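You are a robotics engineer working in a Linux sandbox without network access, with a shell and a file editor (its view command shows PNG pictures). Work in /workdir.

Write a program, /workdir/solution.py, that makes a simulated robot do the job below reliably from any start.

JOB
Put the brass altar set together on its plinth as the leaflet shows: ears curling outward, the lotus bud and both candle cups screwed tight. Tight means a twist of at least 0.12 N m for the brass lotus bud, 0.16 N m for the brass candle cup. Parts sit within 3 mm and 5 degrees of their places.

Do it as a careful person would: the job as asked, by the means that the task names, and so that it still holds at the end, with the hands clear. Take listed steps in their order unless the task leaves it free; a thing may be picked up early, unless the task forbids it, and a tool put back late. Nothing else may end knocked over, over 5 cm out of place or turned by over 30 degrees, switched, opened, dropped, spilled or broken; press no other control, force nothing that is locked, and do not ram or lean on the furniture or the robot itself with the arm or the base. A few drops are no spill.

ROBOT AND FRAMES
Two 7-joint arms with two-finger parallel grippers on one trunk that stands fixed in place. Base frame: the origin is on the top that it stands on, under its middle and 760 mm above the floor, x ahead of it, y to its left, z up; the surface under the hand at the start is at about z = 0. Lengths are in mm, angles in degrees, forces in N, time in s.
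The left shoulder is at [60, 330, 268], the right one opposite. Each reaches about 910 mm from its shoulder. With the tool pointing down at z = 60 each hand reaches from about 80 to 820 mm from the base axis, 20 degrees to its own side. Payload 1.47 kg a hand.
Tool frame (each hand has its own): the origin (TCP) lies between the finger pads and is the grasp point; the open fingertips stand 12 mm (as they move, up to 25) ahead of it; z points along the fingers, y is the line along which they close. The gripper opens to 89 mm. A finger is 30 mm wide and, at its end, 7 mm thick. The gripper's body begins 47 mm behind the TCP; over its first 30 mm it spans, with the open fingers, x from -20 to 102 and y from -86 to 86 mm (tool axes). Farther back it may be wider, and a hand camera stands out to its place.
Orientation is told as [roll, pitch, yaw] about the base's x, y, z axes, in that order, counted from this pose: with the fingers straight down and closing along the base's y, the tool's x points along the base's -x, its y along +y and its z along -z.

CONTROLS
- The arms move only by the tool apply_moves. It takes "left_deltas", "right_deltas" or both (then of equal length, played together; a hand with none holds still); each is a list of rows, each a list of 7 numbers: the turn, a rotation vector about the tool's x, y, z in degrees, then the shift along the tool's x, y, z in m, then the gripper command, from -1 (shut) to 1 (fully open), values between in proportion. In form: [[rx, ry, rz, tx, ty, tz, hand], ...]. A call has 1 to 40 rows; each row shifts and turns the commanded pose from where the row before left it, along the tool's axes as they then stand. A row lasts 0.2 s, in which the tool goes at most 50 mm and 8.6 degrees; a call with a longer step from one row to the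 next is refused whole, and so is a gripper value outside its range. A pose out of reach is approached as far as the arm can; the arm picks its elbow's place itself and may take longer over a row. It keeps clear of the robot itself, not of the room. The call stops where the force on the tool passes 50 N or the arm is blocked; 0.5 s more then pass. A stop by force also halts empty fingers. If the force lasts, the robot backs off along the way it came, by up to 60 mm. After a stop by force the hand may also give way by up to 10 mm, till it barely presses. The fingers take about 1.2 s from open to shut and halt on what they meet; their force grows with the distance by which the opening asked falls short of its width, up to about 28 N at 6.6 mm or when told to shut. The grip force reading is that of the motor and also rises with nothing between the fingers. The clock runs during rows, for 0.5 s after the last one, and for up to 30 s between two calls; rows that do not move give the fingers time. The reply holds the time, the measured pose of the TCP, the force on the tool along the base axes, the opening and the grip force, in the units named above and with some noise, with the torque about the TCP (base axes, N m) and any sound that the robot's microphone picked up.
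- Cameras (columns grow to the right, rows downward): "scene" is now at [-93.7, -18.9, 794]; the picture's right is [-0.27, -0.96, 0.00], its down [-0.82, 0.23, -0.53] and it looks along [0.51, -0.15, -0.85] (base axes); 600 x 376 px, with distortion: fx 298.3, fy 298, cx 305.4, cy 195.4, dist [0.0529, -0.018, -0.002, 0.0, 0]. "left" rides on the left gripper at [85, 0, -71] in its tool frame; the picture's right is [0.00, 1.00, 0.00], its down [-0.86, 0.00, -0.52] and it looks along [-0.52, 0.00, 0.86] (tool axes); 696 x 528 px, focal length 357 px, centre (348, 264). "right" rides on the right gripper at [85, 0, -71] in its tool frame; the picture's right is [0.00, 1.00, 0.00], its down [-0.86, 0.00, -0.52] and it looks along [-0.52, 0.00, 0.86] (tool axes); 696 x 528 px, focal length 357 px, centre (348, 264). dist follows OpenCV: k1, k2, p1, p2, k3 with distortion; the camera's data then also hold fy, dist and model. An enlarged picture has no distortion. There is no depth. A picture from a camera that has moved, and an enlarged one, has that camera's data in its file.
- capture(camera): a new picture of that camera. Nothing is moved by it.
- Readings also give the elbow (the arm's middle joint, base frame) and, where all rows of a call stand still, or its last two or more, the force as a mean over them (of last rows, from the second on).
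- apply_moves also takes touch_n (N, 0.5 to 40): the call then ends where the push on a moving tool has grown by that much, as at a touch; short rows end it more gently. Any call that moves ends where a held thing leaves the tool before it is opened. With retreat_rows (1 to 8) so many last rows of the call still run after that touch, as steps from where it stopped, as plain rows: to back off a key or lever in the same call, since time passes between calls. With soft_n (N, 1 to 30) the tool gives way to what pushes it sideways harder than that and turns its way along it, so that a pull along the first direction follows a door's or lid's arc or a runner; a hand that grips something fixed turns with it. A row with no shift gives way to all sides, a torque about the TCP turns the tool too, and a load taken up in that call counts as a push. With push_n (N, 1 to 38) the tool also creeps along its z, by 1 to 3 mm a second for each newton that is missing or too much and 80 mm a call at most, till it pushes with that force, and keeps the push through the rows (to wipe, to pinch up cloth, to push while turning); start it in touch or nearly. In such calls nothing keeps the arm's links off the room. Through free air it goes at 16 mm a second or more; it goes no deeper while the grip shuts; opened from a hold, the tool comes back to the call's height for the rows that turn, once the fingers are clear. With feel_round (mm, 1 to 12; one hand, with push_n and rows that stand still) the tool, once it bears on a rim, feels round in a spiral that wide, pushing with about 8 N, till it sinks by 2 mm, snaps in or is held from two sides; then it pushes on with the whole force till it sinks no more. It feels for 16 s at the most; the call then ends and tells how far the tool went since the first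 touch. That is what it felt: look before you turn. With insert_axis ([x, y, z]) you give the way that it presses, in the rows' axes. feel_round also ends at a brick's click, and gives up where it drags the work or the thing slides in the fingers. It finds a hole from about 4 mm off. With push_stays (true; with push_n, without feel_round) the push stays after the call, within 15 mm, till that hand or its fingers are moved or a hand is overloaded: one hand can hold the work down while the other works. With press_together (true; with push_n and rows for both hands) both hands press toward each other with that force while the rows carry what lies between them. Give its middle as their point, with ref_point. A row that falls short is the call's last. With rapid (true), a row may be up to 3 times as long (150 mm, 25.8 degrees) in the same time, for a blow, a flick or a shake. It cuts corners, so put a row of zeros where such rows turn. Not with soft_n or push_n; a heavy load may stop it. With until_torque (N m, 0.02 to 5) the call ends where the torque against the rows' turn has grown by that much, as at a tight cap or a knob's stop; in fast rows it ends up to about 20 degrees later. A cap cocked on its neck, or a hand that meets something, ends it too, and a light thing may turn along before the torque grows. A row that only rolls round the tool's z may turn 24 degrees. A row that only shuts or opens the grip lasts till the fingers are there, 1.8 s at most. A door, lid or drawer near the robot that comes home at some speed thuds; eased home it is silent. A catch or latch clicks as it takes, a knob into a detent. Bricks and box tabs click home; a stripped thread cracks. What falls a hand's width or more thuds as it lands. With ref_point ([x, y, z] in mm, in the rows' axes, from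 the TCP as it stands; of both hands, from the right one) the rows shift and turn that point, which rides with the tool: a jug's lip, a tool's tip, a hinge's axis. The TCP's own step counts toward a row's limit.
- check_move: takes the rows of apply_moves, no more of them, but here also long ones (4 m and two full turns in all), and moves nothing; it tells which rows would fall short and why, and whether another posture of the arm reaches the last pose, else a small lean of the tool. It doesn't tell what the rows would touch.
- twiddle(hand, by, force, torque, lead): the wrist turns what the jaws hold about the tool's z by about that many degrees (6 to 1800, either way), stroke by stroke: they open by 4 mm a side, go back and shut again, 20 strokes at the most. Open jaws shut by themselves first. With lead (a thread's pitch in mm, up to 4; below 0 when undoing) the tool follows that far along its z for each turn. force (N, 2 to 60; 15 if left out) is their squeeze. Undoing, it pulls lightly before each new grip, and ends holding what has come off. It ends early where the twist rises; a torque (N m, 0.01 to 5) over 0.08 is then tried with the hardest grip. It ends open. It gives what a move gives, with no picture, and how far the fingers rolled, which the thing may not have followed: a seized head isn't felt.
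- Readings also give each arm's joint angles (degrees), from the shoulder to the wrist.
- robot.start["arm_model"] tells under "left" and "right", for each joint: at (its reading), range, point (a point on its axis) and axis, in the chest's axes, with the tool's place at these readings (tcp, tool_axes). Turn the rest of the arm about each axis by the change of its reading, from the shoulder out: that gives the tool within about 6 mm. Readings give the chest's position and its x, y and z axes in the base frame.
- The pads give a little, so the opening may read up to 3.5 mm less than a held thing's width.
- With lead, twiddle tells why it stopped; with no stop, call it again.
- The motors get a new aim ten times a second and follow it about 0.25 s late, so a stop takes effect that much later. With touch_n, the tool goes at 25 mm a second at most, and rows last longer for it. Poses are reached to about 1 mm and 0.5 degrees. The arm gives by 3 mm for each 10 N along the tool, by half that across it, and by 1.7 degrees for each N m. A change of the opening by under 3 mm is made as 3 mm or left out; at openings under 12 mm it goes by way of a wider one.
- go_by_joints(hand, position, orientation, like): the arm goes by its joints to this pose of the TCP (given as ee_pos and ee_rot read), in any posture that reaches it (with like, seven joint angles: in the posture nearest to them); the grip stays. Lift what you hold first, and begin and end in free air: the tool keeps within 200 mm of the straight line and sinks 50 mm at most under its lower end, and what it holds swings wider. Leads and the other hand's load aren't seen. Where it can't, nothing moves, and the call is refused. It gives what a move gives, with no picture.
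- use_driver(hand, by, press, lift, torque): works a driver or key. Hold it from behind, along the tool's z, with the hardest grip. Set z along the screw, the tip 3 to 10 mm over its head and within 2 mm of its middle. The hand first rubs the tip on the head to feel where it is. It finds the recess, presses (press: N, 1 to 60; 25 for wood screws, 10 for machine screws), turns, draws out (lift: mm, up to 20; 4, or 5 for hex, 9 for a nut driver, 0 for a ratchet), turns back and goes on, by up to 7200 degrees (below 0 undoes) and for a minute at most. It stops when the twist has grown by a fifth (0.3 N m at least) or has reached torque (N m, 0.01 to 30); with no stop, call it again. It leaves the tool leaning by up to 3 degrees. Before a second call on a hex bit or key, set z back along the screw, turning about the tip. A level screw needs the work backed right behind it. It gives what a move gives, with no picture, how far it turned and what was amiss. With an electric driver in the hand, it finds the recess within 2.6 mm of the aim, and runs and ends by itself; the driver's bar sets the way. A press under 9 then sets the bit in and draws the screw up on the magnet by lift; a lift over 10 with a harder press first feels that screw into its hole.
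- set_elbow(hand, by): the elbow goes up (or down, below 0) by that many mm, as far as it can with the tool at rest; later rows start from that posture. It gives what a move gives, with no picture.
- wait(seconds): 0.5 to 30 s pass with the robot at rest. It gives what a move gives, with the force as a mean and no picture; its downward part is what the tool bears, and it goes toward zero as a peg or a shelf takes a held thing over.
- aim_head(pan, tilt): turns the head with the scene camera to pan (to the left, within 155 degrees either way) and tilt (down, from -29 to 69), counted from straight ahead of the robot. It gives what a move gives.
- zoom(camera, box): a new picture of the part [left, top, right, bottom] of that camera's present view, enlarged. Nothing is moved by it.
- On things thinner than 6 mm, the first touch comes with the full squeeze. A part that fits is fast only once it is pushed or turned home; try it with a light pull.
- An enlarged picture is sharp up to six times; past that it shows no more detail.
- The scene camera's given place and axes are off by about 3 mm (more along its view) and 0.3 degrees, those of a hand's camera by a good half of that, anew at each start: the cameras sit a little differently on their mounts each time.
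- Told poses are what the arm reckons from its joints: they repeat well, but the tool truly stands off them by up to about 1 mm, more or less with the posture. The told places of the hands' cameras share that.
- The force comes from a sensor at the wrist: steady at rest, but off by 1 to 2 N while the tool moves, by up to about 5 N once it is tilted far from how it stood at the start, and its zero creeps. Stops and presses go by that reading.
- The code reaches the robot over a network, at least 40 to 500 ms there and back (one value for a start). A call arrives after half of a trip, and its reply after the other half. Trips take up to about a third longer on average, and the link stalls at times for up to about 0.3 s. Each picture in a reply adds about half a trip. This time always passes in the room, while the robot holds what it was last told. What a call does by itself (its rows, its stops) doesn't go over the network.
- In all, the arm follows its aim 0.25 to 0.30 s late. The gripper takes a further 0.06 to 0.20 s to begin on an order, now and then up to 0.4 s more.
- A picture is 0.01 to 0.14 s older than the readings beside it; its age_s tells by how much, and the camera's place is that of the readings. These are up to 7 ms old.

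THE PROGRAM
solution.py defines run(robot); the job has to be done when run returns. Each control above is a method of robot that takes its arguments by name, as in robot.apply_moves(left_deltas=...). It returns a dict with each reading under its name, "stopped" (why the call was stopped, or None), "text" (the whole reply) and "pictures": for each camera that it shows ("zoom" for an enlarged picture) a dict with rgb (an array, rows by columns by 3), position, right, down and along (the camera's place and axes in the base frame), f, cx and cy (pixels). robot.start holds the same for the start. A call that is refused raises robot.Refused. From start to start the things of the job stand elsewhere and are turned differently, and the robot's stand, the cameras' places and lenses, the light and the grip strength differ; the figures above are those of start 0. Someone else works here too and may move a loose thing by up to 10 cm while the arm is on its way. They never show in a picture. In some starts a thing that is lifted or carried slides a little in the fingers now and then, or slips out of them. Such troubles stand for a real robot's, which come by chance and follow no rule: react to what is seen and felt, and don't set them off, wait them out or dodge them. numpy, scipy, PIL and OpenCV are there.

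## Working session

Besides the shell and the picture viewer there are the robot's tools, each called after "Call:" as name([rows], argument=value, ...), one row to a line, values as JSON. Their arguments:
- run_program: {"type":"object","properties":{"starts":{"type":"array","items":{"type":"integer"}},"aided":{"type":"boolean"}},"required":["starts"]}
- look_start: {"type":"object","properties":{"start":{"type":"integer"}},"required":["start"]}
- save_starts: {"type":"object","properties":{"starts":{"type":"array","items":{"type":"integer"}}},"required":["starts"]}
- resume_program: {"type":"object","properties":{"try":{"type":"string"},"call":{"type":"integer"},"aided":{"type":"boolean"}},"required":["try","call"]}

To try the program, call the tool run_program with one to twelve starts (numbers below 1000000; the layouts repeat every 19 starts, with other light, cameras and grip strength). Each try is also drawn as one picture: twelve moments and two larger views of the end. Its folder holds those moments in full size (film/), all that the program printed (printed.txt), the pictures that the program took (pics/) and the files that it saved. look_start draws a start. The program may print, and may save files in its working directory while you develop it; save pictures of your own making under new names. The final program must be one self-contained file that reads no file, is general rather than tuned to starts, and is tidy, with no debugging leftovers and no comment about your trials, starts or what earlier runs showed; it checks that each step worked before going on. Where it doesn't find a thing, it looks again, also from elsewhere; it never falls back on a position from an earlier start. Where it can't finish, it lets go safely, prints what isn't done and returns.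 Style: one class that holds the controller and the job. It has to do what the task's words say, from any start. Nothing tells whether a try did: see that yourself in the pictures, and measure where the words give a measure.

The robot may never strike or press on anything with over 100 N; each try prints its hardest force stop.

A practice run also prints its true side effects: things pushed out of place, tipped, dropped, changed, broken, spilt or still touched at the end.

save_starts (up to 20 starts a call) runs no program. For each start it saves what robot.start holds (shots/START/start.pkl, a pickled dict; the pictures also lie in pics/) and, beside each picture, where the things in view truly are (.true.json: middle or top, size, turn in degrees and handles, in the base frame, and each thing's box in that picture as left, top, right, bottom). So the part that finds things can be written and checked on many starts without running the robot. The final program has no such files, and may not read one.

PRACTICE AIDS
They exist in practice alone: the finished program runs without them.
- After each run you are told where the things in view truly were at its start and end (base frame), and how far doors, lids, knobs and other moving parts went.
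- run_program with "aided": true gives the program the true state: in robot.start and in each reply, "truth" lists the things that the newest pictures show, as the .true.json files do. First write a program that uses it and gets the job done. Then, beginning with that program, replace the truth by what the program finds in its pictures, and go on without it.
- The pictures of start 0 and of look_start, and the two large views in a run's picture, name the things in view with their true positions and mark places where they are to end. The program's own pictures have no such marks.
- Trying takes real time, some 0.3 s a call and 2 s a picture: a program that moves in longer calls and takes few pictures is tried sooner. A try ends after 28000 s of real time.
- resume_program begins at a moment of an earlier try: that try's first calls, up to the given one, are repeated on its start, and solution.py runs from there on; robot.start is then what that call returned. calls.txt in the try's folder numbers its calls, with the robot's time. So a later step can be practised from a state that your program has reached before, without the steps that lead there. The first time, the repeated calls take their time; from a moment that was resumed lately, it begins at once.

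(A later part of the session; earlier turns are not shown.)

```bash
cd /workdir && ls -la . tmp dev runs && cat tmp/base.py && cat tmp/truth.py tmp/mont.py
```

```text
.:
total 44
drwxr-xr-x  8 agent agent 4096 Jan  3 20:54 .
drwxr-xr-x 22 root  root  4096 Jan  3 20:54 ..
drwxr-xr-x  2 agent agent 4096 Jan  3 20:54 dev
drwxr-xr-x  2 agent agent 4096 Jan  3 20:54 pics
drwxr-xr-x 20 agent agent 4096 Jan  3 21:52 runs
drwxr-xr-x 21 agent agent 4096 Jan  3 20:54 shots
-rw-r--r--  1 agent agent 9715 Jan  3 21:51 solution.py
drwxr-xr-x  3 agent agent 4096 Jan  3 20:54 start0
drwxr-xr-x  2 agent agent 4096 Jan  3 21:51 tmp

dev:
total 36
drwxr-xr-x 2 agent agent 4096 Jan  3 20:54 .
drwxr-xr-x 8 agent agent 4096 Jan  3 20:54 ..
-rw-r--r-- 1 agent agent 5777 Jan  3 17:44 dim.pkl
-rw-r--r-- 1 agent agent 4394 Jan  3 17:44 fitdim.py
-rw-r--r-- 1 agent agent  843 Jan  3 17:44 r2.py
-rw-r--r-- 1 agent agent 1660 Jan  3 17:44 rect.py
-rw-r--r-- 1 agent agent 3845 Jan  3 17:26 vis0.py

runs:
total 80
drwxr-xr-x 20 agent agent 4096 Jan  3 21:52 .
drwxr-xr-x  8 agent agent 4096 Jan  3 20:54 ..
drwxr-xr-x  3 agent agent 4096 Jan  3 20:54 003_start0
drwxr-xr-x  2 agent agent 4096 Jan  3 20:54 004_start0
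drwxr-xr-x  2 agent agent 4096 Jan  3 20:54 005_start0
drwxr-xr-x  2 agent agent 4096 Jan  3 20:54 006_start0
drwxr-xr-x  4 agent agent 4096 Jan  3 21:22 007_start0
drwxr-xr-x  4 agent agent 4096 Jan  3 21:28 008_start0
drwxr-xr-x  3 agent agent 4096 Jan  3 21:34 009_start0
drwxr-xr-x  4 agent agent 4096 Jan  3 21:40 010_start0
drwxr-xr-x  4 agent agent 4096 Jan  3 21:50 011_start0
drwxr-xr-x  4 agent agent 4096 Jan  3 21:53 012_start19
drwxr-xr-x  4 agent agent 4096 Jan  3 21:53 012_start21
drwxr-xr-x  4 agent agent 4096 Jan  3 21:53 012_start22
drwxr-xr-x  4 agent agent 4096 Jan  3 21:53 012_start23
drwxr-xr-x  4 agent agent 4096 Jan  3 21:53 012_start24
drwxr-xr-x  4 agent agent 4096 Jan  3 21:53 012_start25
drwxr-xr-x  4 agent agent 4096 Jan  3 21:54 012_start26
drwxr-xr-x  4 agent agent 4096 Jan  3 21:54 012_start27
drwxr-xr-x  4 agent agent 4096 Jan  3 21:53 012_start28

tmp:
total 31612
drwxr-xr-x 2 agent agent    4096 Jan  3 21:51 .
drwxr-xr-x 8 agent agent    4096 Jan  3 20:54 ..
-rw-r--r-- 1 agent agent 1166729 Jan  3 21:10 a.png
-rw-r--r-- 1 agent agent 1852743 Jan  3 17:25 b.png
-rw-r--r-- 1 agent agent    6913 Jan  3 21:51 base.py
-rw-r--r-- 1 agent agent 4636794 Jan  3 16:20 leaf.png
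-rw-r--r-- 1 agent agent 1911339 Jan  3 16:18 m0.png
-rw-r--r-- 1 agent agent 1655472 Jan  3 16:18 m1.png
-rw-r--r-- 1 agent agent 2196478 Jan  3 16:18 m2.png
-rw-r--r-- 1 agent agent     622 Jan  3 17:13 mont.py
-rw-r--r-- 1 agent agent  495618 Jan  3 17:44 o_bud0_-50_55.png
-rw-r--r-- 1 agent agent  491103 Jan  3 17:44 o_bud0_-90_25.png
-rw-r--r-- 1 agent agent  491238 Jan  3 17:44 o_bud0_0_88.png
-rw-r--r-- 1 agent agent  516673 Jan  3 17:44 o_bud0_120_25.png
-rw-r--r-- 1 agent agent  499207 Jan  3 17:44 o_bud0_130_55.png
-rw-r--r-- 1 agent agent  485515 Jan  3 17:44 o_bud0_40_55.png
-rw-r--r-- 1 agent agent  495420 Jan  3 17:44 o_candlestick0_-50_55.png
-rw-r--r-- 1 agent agent  502306 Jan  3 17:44 o_candlestick0_-90_25.png
-rw-r--r-- 1 agent agent  478264 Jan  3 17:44 o_candlestick0_0_88.png
-rw-r--r-- 1 agent agent  497836 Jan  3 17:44 o_candlestick0_130_55.png
-rw-r--r-- 1 agent agent  497746 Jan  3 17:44 o_candlestick0_40_55.png
-rw-r--r-- 1 agent agent  514942 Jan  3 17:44 o_censer0_-50_55.png
-rw-r--r-- 1 agent agent  512314 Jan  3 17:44 o_censer0_0_88.png
-rw-r--r-- 1 agent agent  522538 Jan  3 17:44 o_censer0_120_25.png
-rw-r--r-- 1 agent agent  516813 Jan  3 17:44 o_censer0_130_55.png
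-rw-r--r-- 1 agent agent  511402 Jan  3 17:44 o_censer0_40_55.png
-rw-r--r-- 1 agent agent  490879 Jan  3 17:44 o_cup0_-50_55.png
-rw-r--r-- 1 agent agent  480799 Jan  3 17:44 o_cup0_-90_25.png
-rw-r--r-- 1 agent agent  485533 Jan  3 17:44 o_cup0_0_88.png
-rw-r--r-- 1 agent agent  491044 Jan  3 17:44 o_cup0_120_25.png
-rw-r--r-- 1 agent agent  487590 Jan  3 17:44 o_cup0_130_55.png
-rw-r--r-- 1 agent agent  489184 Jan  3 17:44 o_cup0_40_55.png
-rw-r--r-- 1 agent agent  486229 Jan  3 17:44 o_cup1_-50_55.png
-rw-r--r-- 1 agent agent  499205 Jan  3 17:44 o_cup1_-90_25.png
-rw-r--r-- 1 agent agent  487692 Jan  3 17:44 o_cup1_0_88.png
-rw-r--r-- 1 agent agent  487662 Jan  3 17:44 o_cup1_130_55.png
-rw-r--r-- 1 agent agent  481235 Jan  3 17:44 o_cup1_40_55.png
-rw-r--r-- 1 agent agent  495974 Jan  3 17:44 o_lid0_-50_55.png
-rw-r--r-- 1 agent agent  500593 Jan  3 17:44 o_lid0_-90_25.png
-rw-r--r-- 1 agent agent  498274 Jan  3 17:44 o_lid0_0_88.png
-rw-r--r-- 1 agent agent  493215 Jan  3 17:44 o_lid0_130_55.png
-rw-r--r-- 1 agent agent  496096 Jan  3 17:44 o_lid0_40_55.png
-rw-r--r-- 1 agent agent  489990 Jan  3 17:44 o_pan0_-50_55.png
-rw-r--r-- 1 agent agent  484433 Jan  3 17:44 o_pan0_-90_25.png
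-rw-r--r-- 1 agent agent  494390 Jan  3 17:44 o_pan0_0_88.png
-rw-r--r-- 1 agent agent  500610 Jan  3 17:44 o_pan0_120_25.png
-rw-r--r-- 1 agent agent  491195 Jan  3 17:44 o_pan0_130_55.png
-rw-r--r-- 1 agent agent  491842 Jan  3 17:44 o_pan0_40_55.png
-rw-r--r-- 1 agent agent     817 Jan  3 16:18 truth.py
import numpy as np, cv2, pickle, time
from scipy.spatial.transform import Rotation as Rot
R0=np.diag([-1.,1.,-1.])
def rot_of(rpy): return Rot.from_euler('xyz',rpy,degrees=True).as_matrix()@R0
def rpy_of(R): return Rot.from_matrix(R@R0.T).as_euler('xyz',degrees=True)
def unit(v): v=np.asarray(v,float); return v/np.linalg.norm(v)
class B:
    def __init__(s,robot):
        s.r=robot; s.st=dict(robot.start); s.grip={'left':1.,'right':1.}; s.n=0
    def up(s,o): s.st.update({k:v for k,v in o.items()}); return o
    def pose(s,h): return np.array(s.st[h+'_ee_pos'],float), rot_of(s.st[h+'_ee_rot'])
    def rows(s,h,p,R,step=45,astep=8,grip=None):
        p0,Ra=s.pose(h); p=np.asarray(p,float)
        if R is None: R=Ra
        if grip is not None: s.grip[h]=grip
        rv=Rot.from_matrix(Ra.T@R).as_rotvec(degrees=True)
        n=int(max(1,np.ceil(np.linalg.norm(p-p0)/step),np.ceil(np.linalg.norm(rv)/astep)))
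        out=[];Rc=Ra
        for i in range(n):
            d=Rc.T@(p-p0)/n/1000
            out.append([*(rv/n),*d,s.grip[h]]); Rc=Rc@Rot.from_rotvec(rv/n,degrees=True).as_matrix()
        return [[float(x) for x in r] for r in out]
    def move(s,h,p,R=None,step=45,astep=8,grip=None,**k):
        rows=s.rows(h,p,R,step,astep,grip)
        for i in range(0,len(rows),40):
            o=s.up(s.r.apply_moves(**{h+'_deltas':rows[i:i+40]},**k))
        return o
    def save(s,pic,name):
        cv2.imwrite(name+'.png',pic['rgb'][...,::-1])
        pickle.dump({k:v for k,v in pic.items() if k!='rgb'},open(name+'.pkl','wb'))
CT=np.array([[0,1,0],[-0.8568,0,-0.5156],[-0.5156,0,0.8568]]).T
CP=np.array([85.,0,-71])
def view_pose(c,az,el,dist):
    "camera looks at c, heading az, elevation el"
    a,e=np.radians(az),np.radians(el)
    al=np.array([np.cos(a)*np.cos(e),np.sin(a)*np.cos(e),-np.sin(e)])
    right=np.array([-np.sin(a),np.cos(a),0]); down=np.cross(al,right)
    R=np.array([right,down,al]).T@CT.T
    return np.asarray(c)-al*dist-R@CP,R
def proj(pic,P):
    d=np.asarray(P,float)-pic['position']
    z=d@pic['along']
    return np.stack([pic['cx']+pic['f']*(d@pic['right'])/z,pic['cy']+pic['f']*(d@pic['down'])/z],-1)
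def cam_of(p,R):
    A=R@CT
    return dict(position=p+R@CP,right=A[:,0],down=A[:,1],along=A[:,2],f=357.3,cx=348.,cy=264.)
def zoom_at(b,h,c,half):
    cam=cam_of(*b.pose(h)); u=proj(cam,c); z=(np.asarray(c)-cam['position'])@cam['along']
    hh=max(44,half*357.3/z); hw=hh*696/528
    x=np.clip(u[0],hw,696-hw); y=np.clip(u[1],hh,528-hh)
    return b.r.zoom(camera=h,box=[float(x-hw),float(y-hh),float(x+hw),float(y+hh)])
def Rz(a): return Rot.from_euler('z',a,degrees=True).as_matrix()
def Ry(a): return Rot.from_euler('y',a,degrees=True).as_matrix()
def tool(yaw,lean=0): return Rz(yaw)@Ry(-lean)@R0   # lean>0: fingers point toward heading
def tip(w): return 12+np.sqrt(55**2-(35.465-(89-w)/2)**2)-42.04
def cmd(w): return float(np.clip(w/89*2-1,-1,1))
class Arm:
    def __init__(s,m,chest):
        s.at=np.array(m['at']);s.rng=np.array(m['range']);s.pt=np.array(m['point'])+chest;s.ax=np.array(m['axis']);s.ax/=np.linalg.norm(s.ax,axis=1)[:,None]
        s.tcp=np.array(m['tcp'])+chest;s.R=np.array(m['tool_axes']).T
    def fk(s,q):
        R=np.eye(3);t=np.zeros(3);P=[];A=[]
        for i in range(7):
            P.append(R@s.pt[i]+t);A.append(R@s.ax[i])
            Q=cv2.Rodrigues(s.ax[i]*np.radians(q[i]-s.at[i]))[0]
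            t=t+R@(s.pt[i]-Q@s.pt[i]);R=R@Q
        return R@s.tcp+t,R@s.R,np.array(P),np.array(A)
    def ik(s,p,R,q):
        q=np.array(q,float)
        for _ in range(100):
            a,B,P,A=s.fk(q)
            e=np.r_[(p-a)/300,Rot.from_matrix(R@B.T).as_rotvec()]
            J=np.vstack([np.cross(A,a-P).T/300,A.T]); Ji=J.T@np.linalg.inv(J@J.T+1e-4*np.eye(6))
            g=np.zeros(7);g[2]=-np.radians(q[2])
            d=np.degrees(Ji@e+(np.eye(7)-Ji@J)@g*.5); q+=d*min(1,15/abs(d).max())
        q[6]=(q[6]+180)%360-180
        return q,np.linalg.norm(e)
MODEL={'left': {'at': [4.69, 26.39, 35.34, 82.27, -15.29, 76.22, -139.09], 'range': [[-175.0, 175.0], [-116.0, 118.0], [-175.0, 175.0], [-3.0, 181.0], [-175.0, 175.0], [-95.0, 178.0], [-175.0, 175.0]], 'point': [[60.0, 330.0, 0.0], [60.0, 330.0, 0.0], [189.8, 319.4, 262.5], [225.6, 285.9, 243.5], [504.0, 72.2, 234.2], [504.0, 72.2, 234.2], [561.4, 22.4, 137.2]], 'axis': [[0.0, 0.0, -1.0], [0.0817, 0.9967, 0.0], [-0.4431, 0.0363, -0.8958], [0.5831, 0.7706, -0.2572], [-0.7343, 0.6354, 0.2389], [0.6541, 0.7564, -0.0011], [0.0013, 0.0004, 1.0]], 'slides': [False, False, False, False, False, False, False], 'tcp': [561.2, 22.4, -12.6], 'tool_axes': [[-1.0, -0.001, 0.0013], [-0.001, 1.0, -0.0004], [-0.0013, -0.0004, -1.0]]}, 'right': {'at': [-54.43, -28.5, 31.72, 120.98, 14.7, 84.02, 152.82], 'range': [[-175.0, 175.0], [-116.0, 118.0], [-175.0, 175.0], [-3.0, 181.0], [-175.0, 175.0], [-95.0, 178.0], [-175.0, 175.0]], 'point': [[60.0, -330.0, 0.0], [60.0, -330.0, 0.0], [-21.3, -216.3, 257.5], [24.0, -232.2, 278.8], [342.1, -375.6, 317.6], [342.1, -375.6, 317.6], [409.6, -410.5, 220.6]], 'axis': [[0.0, 0.0, 1.0], [0.8134, 0.5818, 0.0], [-0.2776, 0.3881, 0.8788], [0.4231, 0.8707, -0.2508], [0.8824, -0.4589, -0.1045], [0.4615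, 0.8871, 0.0015], [0.0005, 0.0015, -1.0]], 'slides': [False, False, False, False, False, False, False], 'tcp': [409.7, -410.3, 70.8], 'tool_axes': [[-1.0, 0.0053, -0.0005], [0.0053, 1.0, 0.0015], [0.0005, 0.0015, -1.0]]}}
class B2(B):
    def __init__(s,robot):
        super().__init__(robot)
        s.arm={h:Arm(robot.start['arm_model'][h],np.array(robot.start['chest position'])) for h in('left','right')}
    def log(s,h,tag=''):
        t=s.st; print(f"[{tag}] t={t['t']} {h[0]} p={t[h+'_ee_pos']} r={t[h+'_ee_rot']} F={t[h+'_wrist_force']} T={t[h+'_wrist_torque']} w={t[h+'_opening']} g={t[h+'_grasp_force']} q={[round(x) for x in t[h+'_joint angles']]} stop={t['stopped']}", [l for l in t['text'].split('\n') if not l.startswith(('left','right','chest','head','t:'))])
    def jump(s,h,p,R):
        a=s.arm[h];p=np.array(p,float);az=np.degrees(np.arctan2(*(p-a.pt[0])[1::-1]))*a.ax[0][2]
        q,e=a.ik(p,R,[az,0,0,100,0,80,0])
        s.up(s.r.go_by_joints(hand=h,position=list(map(float,p)),orientation=list(map(float,rpy_of(R))),like=list(map(float,q))));s.log(h,'jump')
    def g(s,h,w,n=1):
        s.grip[h]=cmd(w); s.up(s.r.apply_moves(**{h+'_deltas':[[0,0,0,0,0,0,s.grip[h]]]*n}));s.log(h,'grip')
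    def go(s,h,p,R=None,tag='go',**k): s.move(h,p,R,**k); s.log(h,tag)
    def dz(s,h,d,tag='dz',**k): s.go(h,s.pose(h)[0]+[0,0,d],None,tag,**k)
    def snap(s,name,h=None):
        if h: s.save(s.r.capture(camera=h)['pictures'][h],name+'_'+h)
    def watch(s,name,c,half=60,h='left'):
        o=zoom_at(s,h,c,half); s.save(o['pictures']['zoom'],name); 
        print('   truth',name,[(t['name'][6:],t['centre'],t['yaw'],t['tilt']) for t in o.get('truth',[]) if np.linalg.norm(np.array(t['centre'][:2])-c[:2])<30])
import json,pickle,glob
import numpy as np
def truth(i):
    out=[]
    for c in ('scene','left','right'):
        for t in json.load(open(f'/workdir/shots/{i}/pics/000_{c}.true.json'))['things']:
            if not any(o['name']==t['name'] and o['centre']==t['centre'] for o in out): out.append(t)
    return out
if __name__=='__main__':
  for i in range(19):
    d=pickle.load(open(f'/workdir/shots/{i}/start.pkl','rb'))
    print('==',i,d['left_ee_pos'],d['right_ee_pos'],d['head pan, tilt'], d['pictures']['scene']['position'], d['arm_model']['left']['point'][0], d['chest position'])
    print('   ','; '.join(f"{t['name'].replace('brass ','')} {[int(v) for v in t['centre']]} y{t['yaw']:.0f}"+(f" t{t['tilt']}" if t['tilt'] else '') for t in sorted(truth(i),key=lambda t:t['name']) if 'plug' not in t['name']))
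import sys
from PIL import Image, ImageDraw
def mont(out,fs,cols=3,scale=1.0):
    ims=[Image.open(f).convert('RGB') for f in fs]
    w,h=int(max(i.width for i in ims)*scale),int(max(i.height for i in ims)*scale)
    W=Image.new('RGB',(w*min(cols,len(ims)),h*((len(ims)+cols-1)//cols)))
    for k,(i,f) in enumerate(zip(ims,fs)):
        i=i.resize((int(i.width*scale),int(i.height*scale)),Image.LANCZOS); ImageDraw.Draw(i).text((4,4),f.split('/')[-1],fill=(255,255,0))
        W.paste(i,((k%cols)*w,(k//cols)*h))
    W.save(out)
if __name__=='__main__': mont(sys.argv[1],sys.argv[4:],int(sys.argv[2]),float(sys.argv[3]))
```

```bash
cd /workdir && cat dev/vis0.py && cat dev/fitdim.py && cat solution.py | tail -80
```

```text
import numpy as np, cv2, pickle
from types import SimpleNamespace as NS
from scipy.spatial.transform import Rotation as Rot
from scipy.optimize import least_squares
from scipy import ndimage as ndi
def unit(v):
    v=np.asarray(v,float); return v/np.maximum(np.linalg.norm(v,axis=-1,keepdims=True),1e-12)
def lathe(profile,n=64):
    p=np.array(profile,float); a=np.arange(n)*2*np.pi/n
    V=np.stack([np.outer(p[:,0],np.cos(a)),np.outer(p[:,0],np.sin(a)),np.repeat(p[:,1:],n,1)],-1).reshape(-1,3)
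    return V,[[i*n+j,i*n+(j+1)%n,(i+1)*n+(j+1)%n,(i+1)*n+j] for i in range(len(p)-1) for j in range(n)]
def prism(outline,lo,hi,axis=2):
    o=np.array(outline,float); n=len(o)
    V=np.vstack([np.c_[o,np.full(n,lo)],np.c_[o,np.full(n,hi)]])
    F=[[j,(j+1)%n,n+(j+1)%n,n+j] for j in range(n)]+[list(range(n))[::-1],list(range(n,2*n))]
    if axis==1: V=V[:,[0,2,1]]*[1,-1,1]
    return V,F
def box(x0,x1,y0,y1,z0,z1): return prism([(x0,y0),(x1,y0),(x1,y1),(x0,y1)],z0,z1)
def solid(*ms):
    V=[];F=[];k=0
    for v,f in ms:
        V.append(v);F+=[[i+k for i in q] for q in f];k+=len(v)
    V=np.vstack(V)
    N=unit([np.cross(V[q],np.roll(V[q],-1,0)).sum(0) for q in F])
    E={}
    for i,q in enumerate(F):
        for a,b in zip(q,q[1:]+q[:1]): E.setdefault((min(a,b),max(a,b)),[]).append(i)
    E=np.array([[*k,*v] for k,v in E.items() if len(v)==2])
    return NS(V=V,F=F,N=N,C=np.array([V[q].mean(0) for q in F]),E=E)
def proj(pic,P):
    d=P-pic['position']; z=d@pic['along']
    return np.stack([pic['cx']+pic['f']*(d@pic['right'])/z,pic['cy']+pic['f']*(d@pic['down'])/z],-1)
def mask_of(pic,s,R,t,ss=2):
    h,w=pic['rgb'].shape[:2]; m=np.zeros((h*ss,w*ss),np.uint8)
    u=np.round(((proj(pic,s.V@R.T+t))*ss+(ss-1)/2)*16).astype(np.int32)
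    eye=(pic['position']-t)@R
    fr=((eye-s.C)*s.N).sum(1)>0
    for q,f in zip(s.F,fr):
        if f: cv2.fillPoly(m,[u[q]],1,shift=4)
    return m
def outline(pic,s,R,t,step=5):
    eye=(pic['position']-t)@R
    fr=((eye-s.C)*s.N).sum(1)>0
    E=s.E[fr[s.E[:,2]]!=fr[s.E[:,3]]]
    u=proj(pic,s.V@R.T+t)
    L=np.linalg.norm(u[E[:,0]]-u[E[:,1]],axis=1)
    cum=np.r_[0,np.cumsum(L)]; at=np.arange(step/2,cum[-1],step)
    i=np.searchsorted(cum,at)-1; w=(at-cum[i])/L[i]
    a,b=E[i,0],E[i,1]
    p=proj(pic,(s.V[a]*(1-w[:,None])+s.V[b]*w[:,None])@R.T+t)
    d=unit(u[b]-u[a]); n=np.c_[d[:,1],-d[:,0]]
    m=mask_of(pic,s,R,t)
    g=lambda q: ndi.map_coordinates(m,[q[:,1]*2+.5,q[:,0]*2+.5],order=0,cval=1)
    o1,o2=g(p+2*n),g(p-2*n)
    n[o1>0]*=-1
    k=o1!=o2
    return a[k],b[k],w[k],p[k],n[k]
def brass(rgb):
    f=rgb.astype(np.float32)+6
    return np.log(f[...,1]/f[...,2])
def search(pic,p,n,L,gate=True):
    if 'sm' not in pic: pic['sm']=cv2.GaussianBlur(pic['rgb'].astype(np.float32),(0,0),0.8)
    s=np.arange(-L-5,L+5.1,1.0)
    Q=(p[:,None]+s[None,:,None]*n[:,None]); T=np.c_[-n[:,1],n[:,0]][:,None]
    c=sum(cv2.remap(pic['sm'],(Q+k*T)[...,0].astype(np.float32),(Q+k*T)[...,1].astype(np.float32),cv2.INTER_LINEAR,borderMode=cv2.BORDER_REPLICATE) for k in (-1.5,0,1.5))/3
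    g=np.linalg.norm(c[:,2:]-c[:,:-2],axis=-1)[:,3:-3]
    if gate:
        b=brass(c); st=b[:,:-8]-b[:,8:]
        sc=g*np.clip(st-0.1,0,0.5)*2
    else: sc=g
    j=np.argmax(sc[:,1:-1],1)+1; r=np.arange(len(p))
    y0,y1,y2=g[r,j-1],g[r,j],g[r,j+1]
    off=np.clip((y0-y2)/np.minimum(2*(y0-2*y1+y2),-1e-3),-1,1)
    return s[4:-4][j]+off, sc[r,j]
def load(name):
    pic=pickle.load(open(name+'.pkl','rb')); pic['rgb']=cv2.imread(name+'.png')[...,::-1].copy(); return pic
def adj(pic,c):
    A=np.array([pic['right'],pic['down'],pic['along']]).T
    U,_,Vt=np.linalg.svd(A); A=U@Vt
    B=A@Rot.from_rotvec(c[3:6],degrees=True).as_matrix()
    return {**pic,'position':pic['position']+A@c[:3],'right':B[:,0],'down':B[:,1],'along':B[:,2]}
def Rz(a): return Rot.from_euler('z',a,degrees=True).as_matrix()
from vis0 import *
import glob,sys
D='/workdir/runs/004_start0/'
prof={
 'lid':[(0,0),(25.4,0),(25.4,7),(29,7),(29,17),(27.8,21),(19,29),(10,33),(3,34),(3,43.5),(1.8,45),(0,45)],
 'pan':[(0,0),(14,0),(29.4,3.5),(29.4,15),(0,15)],
 'candlestick':[(0,0),(20,0),(28,1),(28,11),(18,18),(10.3,27),(8,47),(15,55),(15,65),(8,73),(8,98),(12,102),(12,106),(3,106),(3,122),(2,123),(0,123)],
 'cup':[(0,0),(11,0),(11,4),(8,8),(9,15),(13,20),(13,40),(0,40)],
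 'bud':[(0,0),(10,0),(10,3),(8.5,6),(12.5,13),(12.5,23),(8,32),(0.8,39),(0,39)],
 'censer':[(0,10),(19,10),(17,17),(31,30),(42.4,40.5),(46,51),(43.6,63),(29.2,76),(29.2,93),(0,93)],
}
extra=dict(fx=28,fy=22,fz=10,sx=64.7,sy=6.7,s0=45,s1=65)
def build(k,p,e):
    ms=[lathe(p,48)]
    if k=='censer':
        ms+=[box(-e['fx'],e['fx'],-e['fy'],e['fy'],0,e['fz']),box(40,e['sx'],-e['sy'],e['sy'],e['s0'],e['s1']),box(-e['sx'],-40,-e['sy'],e['sy'],e['s0'],e['s1'])]
    return ms
objs={'lid0':('lid',[511,-354,0,0,0]),'pan0':('pan',[323,-274,0,0,0]),'candlestick0':('candlestick',[395,-435,0,0,0]),'censer0':('censer',[223,-115,0,137,0]),
 'cup0':('cup',[302,-445,13,-102,83]),'cup1':('cup',[535,-472,13,-45,83]),'bud0':('bud',[411,-250,12.5,-64,90])}
def pose(k,x):
    R=Rz(x[3])@Rot.from_euler('y',x[4],degrees=True).as_matrix()
    return R,np.array(x[:3])-(R@[0,0,20] if k in('cup','bud') else 0)
pics={f[:-4]:load(f[:-4]) for o in objs for f in sorted(glob.glob(D+o+'*.png'))}
own=lambda f:f.split('/')[-1].split('_')[0]
P={k:np.array(v,float) for k,v in prof.items()}
X={o:np.array(v[1],float) for o,v in objs.items()}
cam=np.array([.5,2.5,-.7,.2,0,-.1]); off={f:np.zeros(3) for f in pics}
def pack(): return np.concatenate([cam,*X.values(),*[p.ravel() for p in P.values()],list(extra.values()),*off.values()])
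def unpack(v):
    global cam
    cam=v[:6];i=6
    for o in X: X[o]=v[i:i+5];i+=5
    for k in P: n=P[k].size;P[k]=v[i:i+n].reshape(-1,2);i+=n
    for k in extra: extra[k]=v[i];i+=1
    for f in off: off[f]=v[i:i+3];i+=3
v0=pack()
def sig(free):
    s=[np.r_[[2]*3,[.2]*3]]
    for o in X: s.append([5,5,1,10,3] if objs[o][0] in('cup','bud') else [5,5,.2,2 if 'censer' in o else 1e-3,1e-3])
    for k in P:
        a=np.full(P[k].shape,2. if free else 1e-3); a[np.array(prof[k])==0]=1e-3; a[-2:,1]=.2 if free else 1e-3; s.append(a.ravel())
    s.append([3 if free else 1e-3]*len(extra)); s+= [[.4]*3]*len(off)
    return np.concatenate(s)
def cm(f):
    c=adj(pics[f],cam); c['position']=c['position']+off[f]; return c
for it,L in enumerate([24,16,12,12,10,8,6,5,4,4]):
    obs=[]
    S={k:solid(*build(k,P[k],extra)) for k in P}
    for f in pics:
        o=own(f);k=objs[o][0];R,t=pose(k,X[o]);c=cm(f)
        a,b,w,p,n=outline(c,S[k],R,t)
        d,sc=search(pics[f],p,n,L);m=sc>6
        obs.append((f,o,k,a[m],b[m],w[m,None],(p+d[:,None]*n)[m],n[m],np.linalg.norm(t-c['position'])/c['f']))
    sg=sig(it>=3)
    def res(v):
        unpack(v);Vs={}
        for k in P:
            aa=np.arange(48)*2*np.pi/48;p=P[k]
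            V=np.stack([np.outer(p[:,0],np.cos(aa)),np.outer(p[:,0],np.sin(aa)),np.repeat(p[:,1:],48,1)],-1).reshape(-1,3)
            Vs[k]=np.vstack([V]+[m[0] for m in build(k,p[:2],extra)[1:]]) if k=='censer' else V
        r=[]
        for f,o,k,a,b,w,q,n,s in obs:
            R,t=pose(k,X[o]);V=Vs[k]
            r.append(((proj(cm(f),(V[a]*(1-w)+V[b]*w)@R.T+t)-q)*n).sum(1)*s)
        return np.concatenate(r)
    v=pack()
    r=res(v);J=np.stack([(res(v+1e-3*e)-r)/1e-3 for e in np.eye(len(v))],1)
    dv=np.zeros(len(v));sc=max(.15,L/20)
    for _ in range(8):
        W=1/(1+((r+J@dv)/sc)**2)/.3**2
        dv=np.linalg.solve(J.T@(J*W[:,None])+np.diag(1/sg**2),-J.T@(W*r)-(v-v0)/sg**2)
    r=res(v+dv);print(it,len(r),np.median(abs(r)).round(3),cam.round(2))
np.set_printoptions(suppress=True,linewidth=200)
for o in X: print(o,X[o].round(2))
for k in P: print(k,P[k].round(1).tolist())
print({k:round(float(v),2) for k,v in extra.items()}); print('off rms',np.std(list(off.values()),0))
pickle.dump(dict(cam=cam,X=X,P=P,off=off,extra=extra),open('dim.pkl','wb'))
S={k:solid(*build(k,P[k],extra)) for k in P}
for f in pics:
    o=own(f);k=objs[o][0];R,t=pose(k,X[o]);a,b,w,p,n=outline(cm(f),S[k],R,t,4)
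    im=pics[f]['rgb'][...,::-1].copy()
    for q in p: cv2.circle(im,tuple(np.round(q*16).astype(int)),12,(255,0,255),-1,cv2.LINE_AA,4)
    cv2.imwrite('/workdir/tmp/o_'+f.split('/')[-1]+'.png',im)
class Arm:
    def __init__(s,m,chest):
        s.at=np.array(m['at']);s.rng=np.array(m['range']);s.pt=np.array(m['point'])+chest;s.ax=np.array(m['axis']);s.ax/=np.linalg.norm(s.ax,axis=1)[:,None]
        s.tcp=np.array(m['tcp'])+chest;s.R=np.array(m['tool_axes']).T
    def fk(s,q):
        R=np.eye(3);t=np.zeros(3);P=[];A=[]
        for i in range(7):
            P.append(R@s.pt[i]+t);A.append(R@s.ax[i])
            Q=cv2.Rodrigues(s.ax[i]*np.radians(q[i]-s.at[i]))[0]
            t=t+R@(s.pt[i]-Q@s.pt[i]);R=R@Q
        return R@s.tcp+t,R@s.R,np.array(P),np.array(A)
    def ik(s,p,R,q):
        q=np.array(q,float)
        for _ in range(100):
            a,B,P,A=s.fk(q)
            e=np.r_[(p-a)/300,Rot.from_matrix(R@B.T).as_rotvec()]
            J=np.vstack([np.cross(A,a-P).T/300,A.T]); Ji=J.T@np.linalg.inv(J@J.T+1e-4*np.eye(6))
            g=np.zeros(7);g[2]=-np.radians(q[2])
            d=np.degrees(Ji@e+(np.eye(7)-Ji@J)@g*.5); q+=d*min(1,15/abs(d).max())
        q[6]=(q[6]+180)%360-180
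        return q,np.linalg.norm(e)
MODEL={'left': {'at': [4.69, 26.39, 35.34, 82.27, -15.29, 76.22, -139.09], 'range': [[-175.0, 175.0], [-116.0, 118.0], [-175.0, 175.0], [-3.0, 181.0], [-175.0, 175.0], [-95.0, 178.0], [-175.0, 175.0]], 'point': [[60.0, 330.0, 0.0], [60.0, 330.0, 0.0], [189.8, 319.4, 262.5], [225.6, 285.9, 243.5], [504.0, 72.2, 234.2], [504.0, 72.2, 234.2], [561.4, 22.4, 137.2]], 'axis': [[0.0, 0.0, -1.0], [0.0817, 0.9967, 0.0], [-0.4431, 0.0363, -0.8958], [0.5831, 0.7706, -0.2572], [-0.7343, 0.6354, 0.2389], [0.6541, 0.7564, -0.0011], [0.0013, 0.0004, 1.0]], 'slides': [False, False, False, False, False, False, False], 'tcp': [561.2, 22.4, -12.6], 'tool_axes': [[-1.0, -0.001, 0.0013], [-0.001, 1.0, -0.0004], [-0.0013, -0.0004, -1.0]]}, 'right': {'at': [-54.43, -28.5, 31.72, 120.98, 14.7, 84.02, 152.82], 'range': [[-175.0, 175.0], [-116.0, 118.0], [-175.0, 175.0], [-3.0, 181.0], [-175.0, 175.0], [-95.0, 178.0], [-175.0, 175.0]], 'point': [[60.0, -330.0, 0.0], [60.0, -330.0, 0.0], [-21.3, -216.3, 257.5], [24.0, -232.2, 278.8], [342.1, -375.6, 317.6], [342.1, -375.6, 317.6], [409.6, -410.5, 220.6]], 'axis': [[0.0, 0.0, 1.0], [0.8134, 0.5818, 0.0], [-0.2776, 0.3881, 0.8788], [0.4231, 0.8707, -0.2508], [0.8824, -0.4589, -0.1045], [0.4615, 0.8871, 0.0015], [0.0005, 0.0015, -1.0]], 'slides': [False, False, False, False, False, False, False], 'tcp': [409.7, -410.3, 70.8], 'tool_axes': [[-1.0, 0.0053, -0.0005], [0.0053, 1.0, 0.0015], [0.0005, 0.0015, -1.0]]}}
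class B2(B):
    def __init__(s,robot):
        super().__init__(robot)
        s.arm={h:Arm(robot.start['arm_model'][h],np.array(robot.start['chest position'])) for h in('left','right')}
    def log(s,h,tag=''):
        t=s.st; print(f"[{tag}] t={t['t']} {h[0]} p={t[h+'_ee_pos']} r={t[h+'_ee_rot']} F={t[h+'_wrist_force']} T={t[h+'_wrist_torque']} w={t[h+'_opening']} g={t[h+'_grasp_force']} q={[round(x) for x in t[h+'_joint angles']]} stop={t['stopped']}", [l for l in t['text'].split('\n') if not l.startswith(('left','right','chest','head','t:'))])
    def jump(s,h,p,R):
        a=s.arm[h];p=np.array(p,float);az=np.degrees(np.arctan2(*(p-a.pt[0])[1::-1]))*a.ax[0][2]
        q,e=a.ik(p,R,[az,0,0,100,0,80,0])
        s.up(s.r.go_by_joints(hand=h,position=list(map(float,p)),orientation=list(map(float,rpy_of(R))),like=list(map(float,q))));s.log(h,'jump')
    def g(s,h,w,n=1):
        s.grip[h]=cmd(w); s.up(s.r.apply_moves(**{h+'_deltas':[[0,0,0,0,0,0,s.grip[h]]]*n}));s.log(h,'grip')
    def go(s,h,p,R=None,tag='go',**k): s.move(h,p,R,**k); s.log(h,tag)
    def dz(s,h,d,tag='dz',**k): s.go(h,s.pose(h)[0]+[0,0,d],None,tag,**k)
    def snap(s,name,h=None):
        if h: s.save(s.r.capture(camera=h)['pictures'][h],name+'_'+h)
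    def watch(s,name,c,half=60,h='left'):
        o=zoom_at(s,h,c,half); s.save(o['pictures']['zoom'],name); 
        print('   truth',name,[(t['name'][6:],t['centre'],t['yaw'],t['tilt']) for t in o.get('truth',[]) if np.linalg.norm(np.array(t['centre'][:2])-c[:2])<30])
def run(robot):
    b=B2(robot); TR=[]
    def note(o):
        for t in o['truth']:
            if not any(x['name']==t['name'] and np.linalg.norm(np.subtract(x['centre'],t['centre']))<15 for x in TR): TR.append(t)
    def stop(h,az,r=430,z=420,lean=-15):
        sh=b.arm[h].pt[0]*[1,1,0]; b.jump(h,sh+Rz(az)@[r,0,z],tool(az+180,lean))
    n=0
    for h in ('left','right'): p=b.pose(h)[0]; b.move(h,[p[0],p[1],430])
    stop('right',-75)
    for h,azs in (('left',(-65,-25,60)),('right',(-75,-40,-5,30,60))):
        for az in azs:
            if h=='left' and az==60: stop(h,az,300); continue
            stop(h,az); o=robot.capture(camera=h); note(o); b.save({**o['pictures'][h],'truth':o['truth'],'hand':h,'st':{k:v for k,v in b.st.items() if k not in('pictures','truth')}},f'sv{n}'); n+=1
    pickle.dump(TR,open('truth.pkl','wb'))
    h='right'
    P=[t for t in TR if 'plinth' in t['name']][0]; sh=np.array([60,-330,0])
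    K=max([t for t in TR if 'candlestick' in t['name']],key=lambda t:np.linalg.norm(t['centre']-sh)); C=np.array(K['centre'])*[1,1,0]
    S=max([np.array(P['centre'])*[1,1,0]+Rz(P['yaw'])[:,0]*s for s in(120,-120)],key=lambda p:np.linalg.norm(p-sh))
    Y=lambda p: tool(np.degrees(np.arctan2(*(p-sh)[1::-1]))+180)
    b.jump(h,C+[0,0,380],Y(C)); b.go(h,C+[0,0,200],Y(C),grip=cmd(60)); o=robot.capture(camera=h)
    K=min([t for t in o['truth'] if 'candlestick' in t['name']],key=lambda t:np.linalg.norm(t['centre']-C)); print('MOVED',K['centre'],C); C=np.array(K['centre'])*[1,1,0]
    for ax in (0,1):
        out=[]
        for d in (.3,.3,.3,.3,-.3,-.3,-.3,-.3,1,-1,3,-3):
            p0,R=b.pose(h); r=[0,0,0,0,0,0,b.grip[h]]; r[3+ax]=d/1000; b.up(robot.apply_moves(right_deltas=[r])); out.append((d,(R.T@(b.pose(h)[0]-p0)).round(1).tolist()))
        print('STEP',ax,out)
    b.go(h,C+[0,0,200],Y(C)); b.go(h,C+[0,0,118],Y(C),step=20); b.g(h,0); print('GRIP',b.st['right_grasp_force'])
    b.dz(h,140,step=25); b.go(h,S+[0,0,258],Y(S)); b.go(h,S+[0,0,158],Y(S),step=20); b.dz(h,-25,'touch',step=2,touch_n=5)
    if b.pose(h)[0][2]>146: b.up(robot.apply_moves(right_deltas=[[0,0,0,0,0,0,-1]]*3,push_n=8,feel_round=3)); b.log(h,'feel')
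    k=dict(push_n=10,push_stays=True); out=[]
    b.up(robot.apply_moves(right_deltas=[[0,0,0,0,0,0,-1]]*8,**k))
    for i in range(5):
        b.up(robot.apply_moves(right_deltas=[[0,0,1,0,0,0,-1]]*5,**k)); out.append((b.st['right_wrist_force'][2],b.st['right_wrist_torque'][2],b.st['right_ee_pos'][2]))
    print('TORQUE',out); out=[]
    for i in range(8):
        b.up(robot.apply_moves(right_deltas=[[0,0,0,0,0,.0005,-1]]*3+[[0,0,0,0,0,0,-1]]*2)); out.append((b.st['right_wrist_force'][2],b.st['right_ee_pos'][2]))
    print('SLIP',out)
    b.up(robot.apply_moves(right_deltas=[[0,0,0,0,0,-.002,-1]]*4)); b.g(h,50); b.dz(h,100)
```

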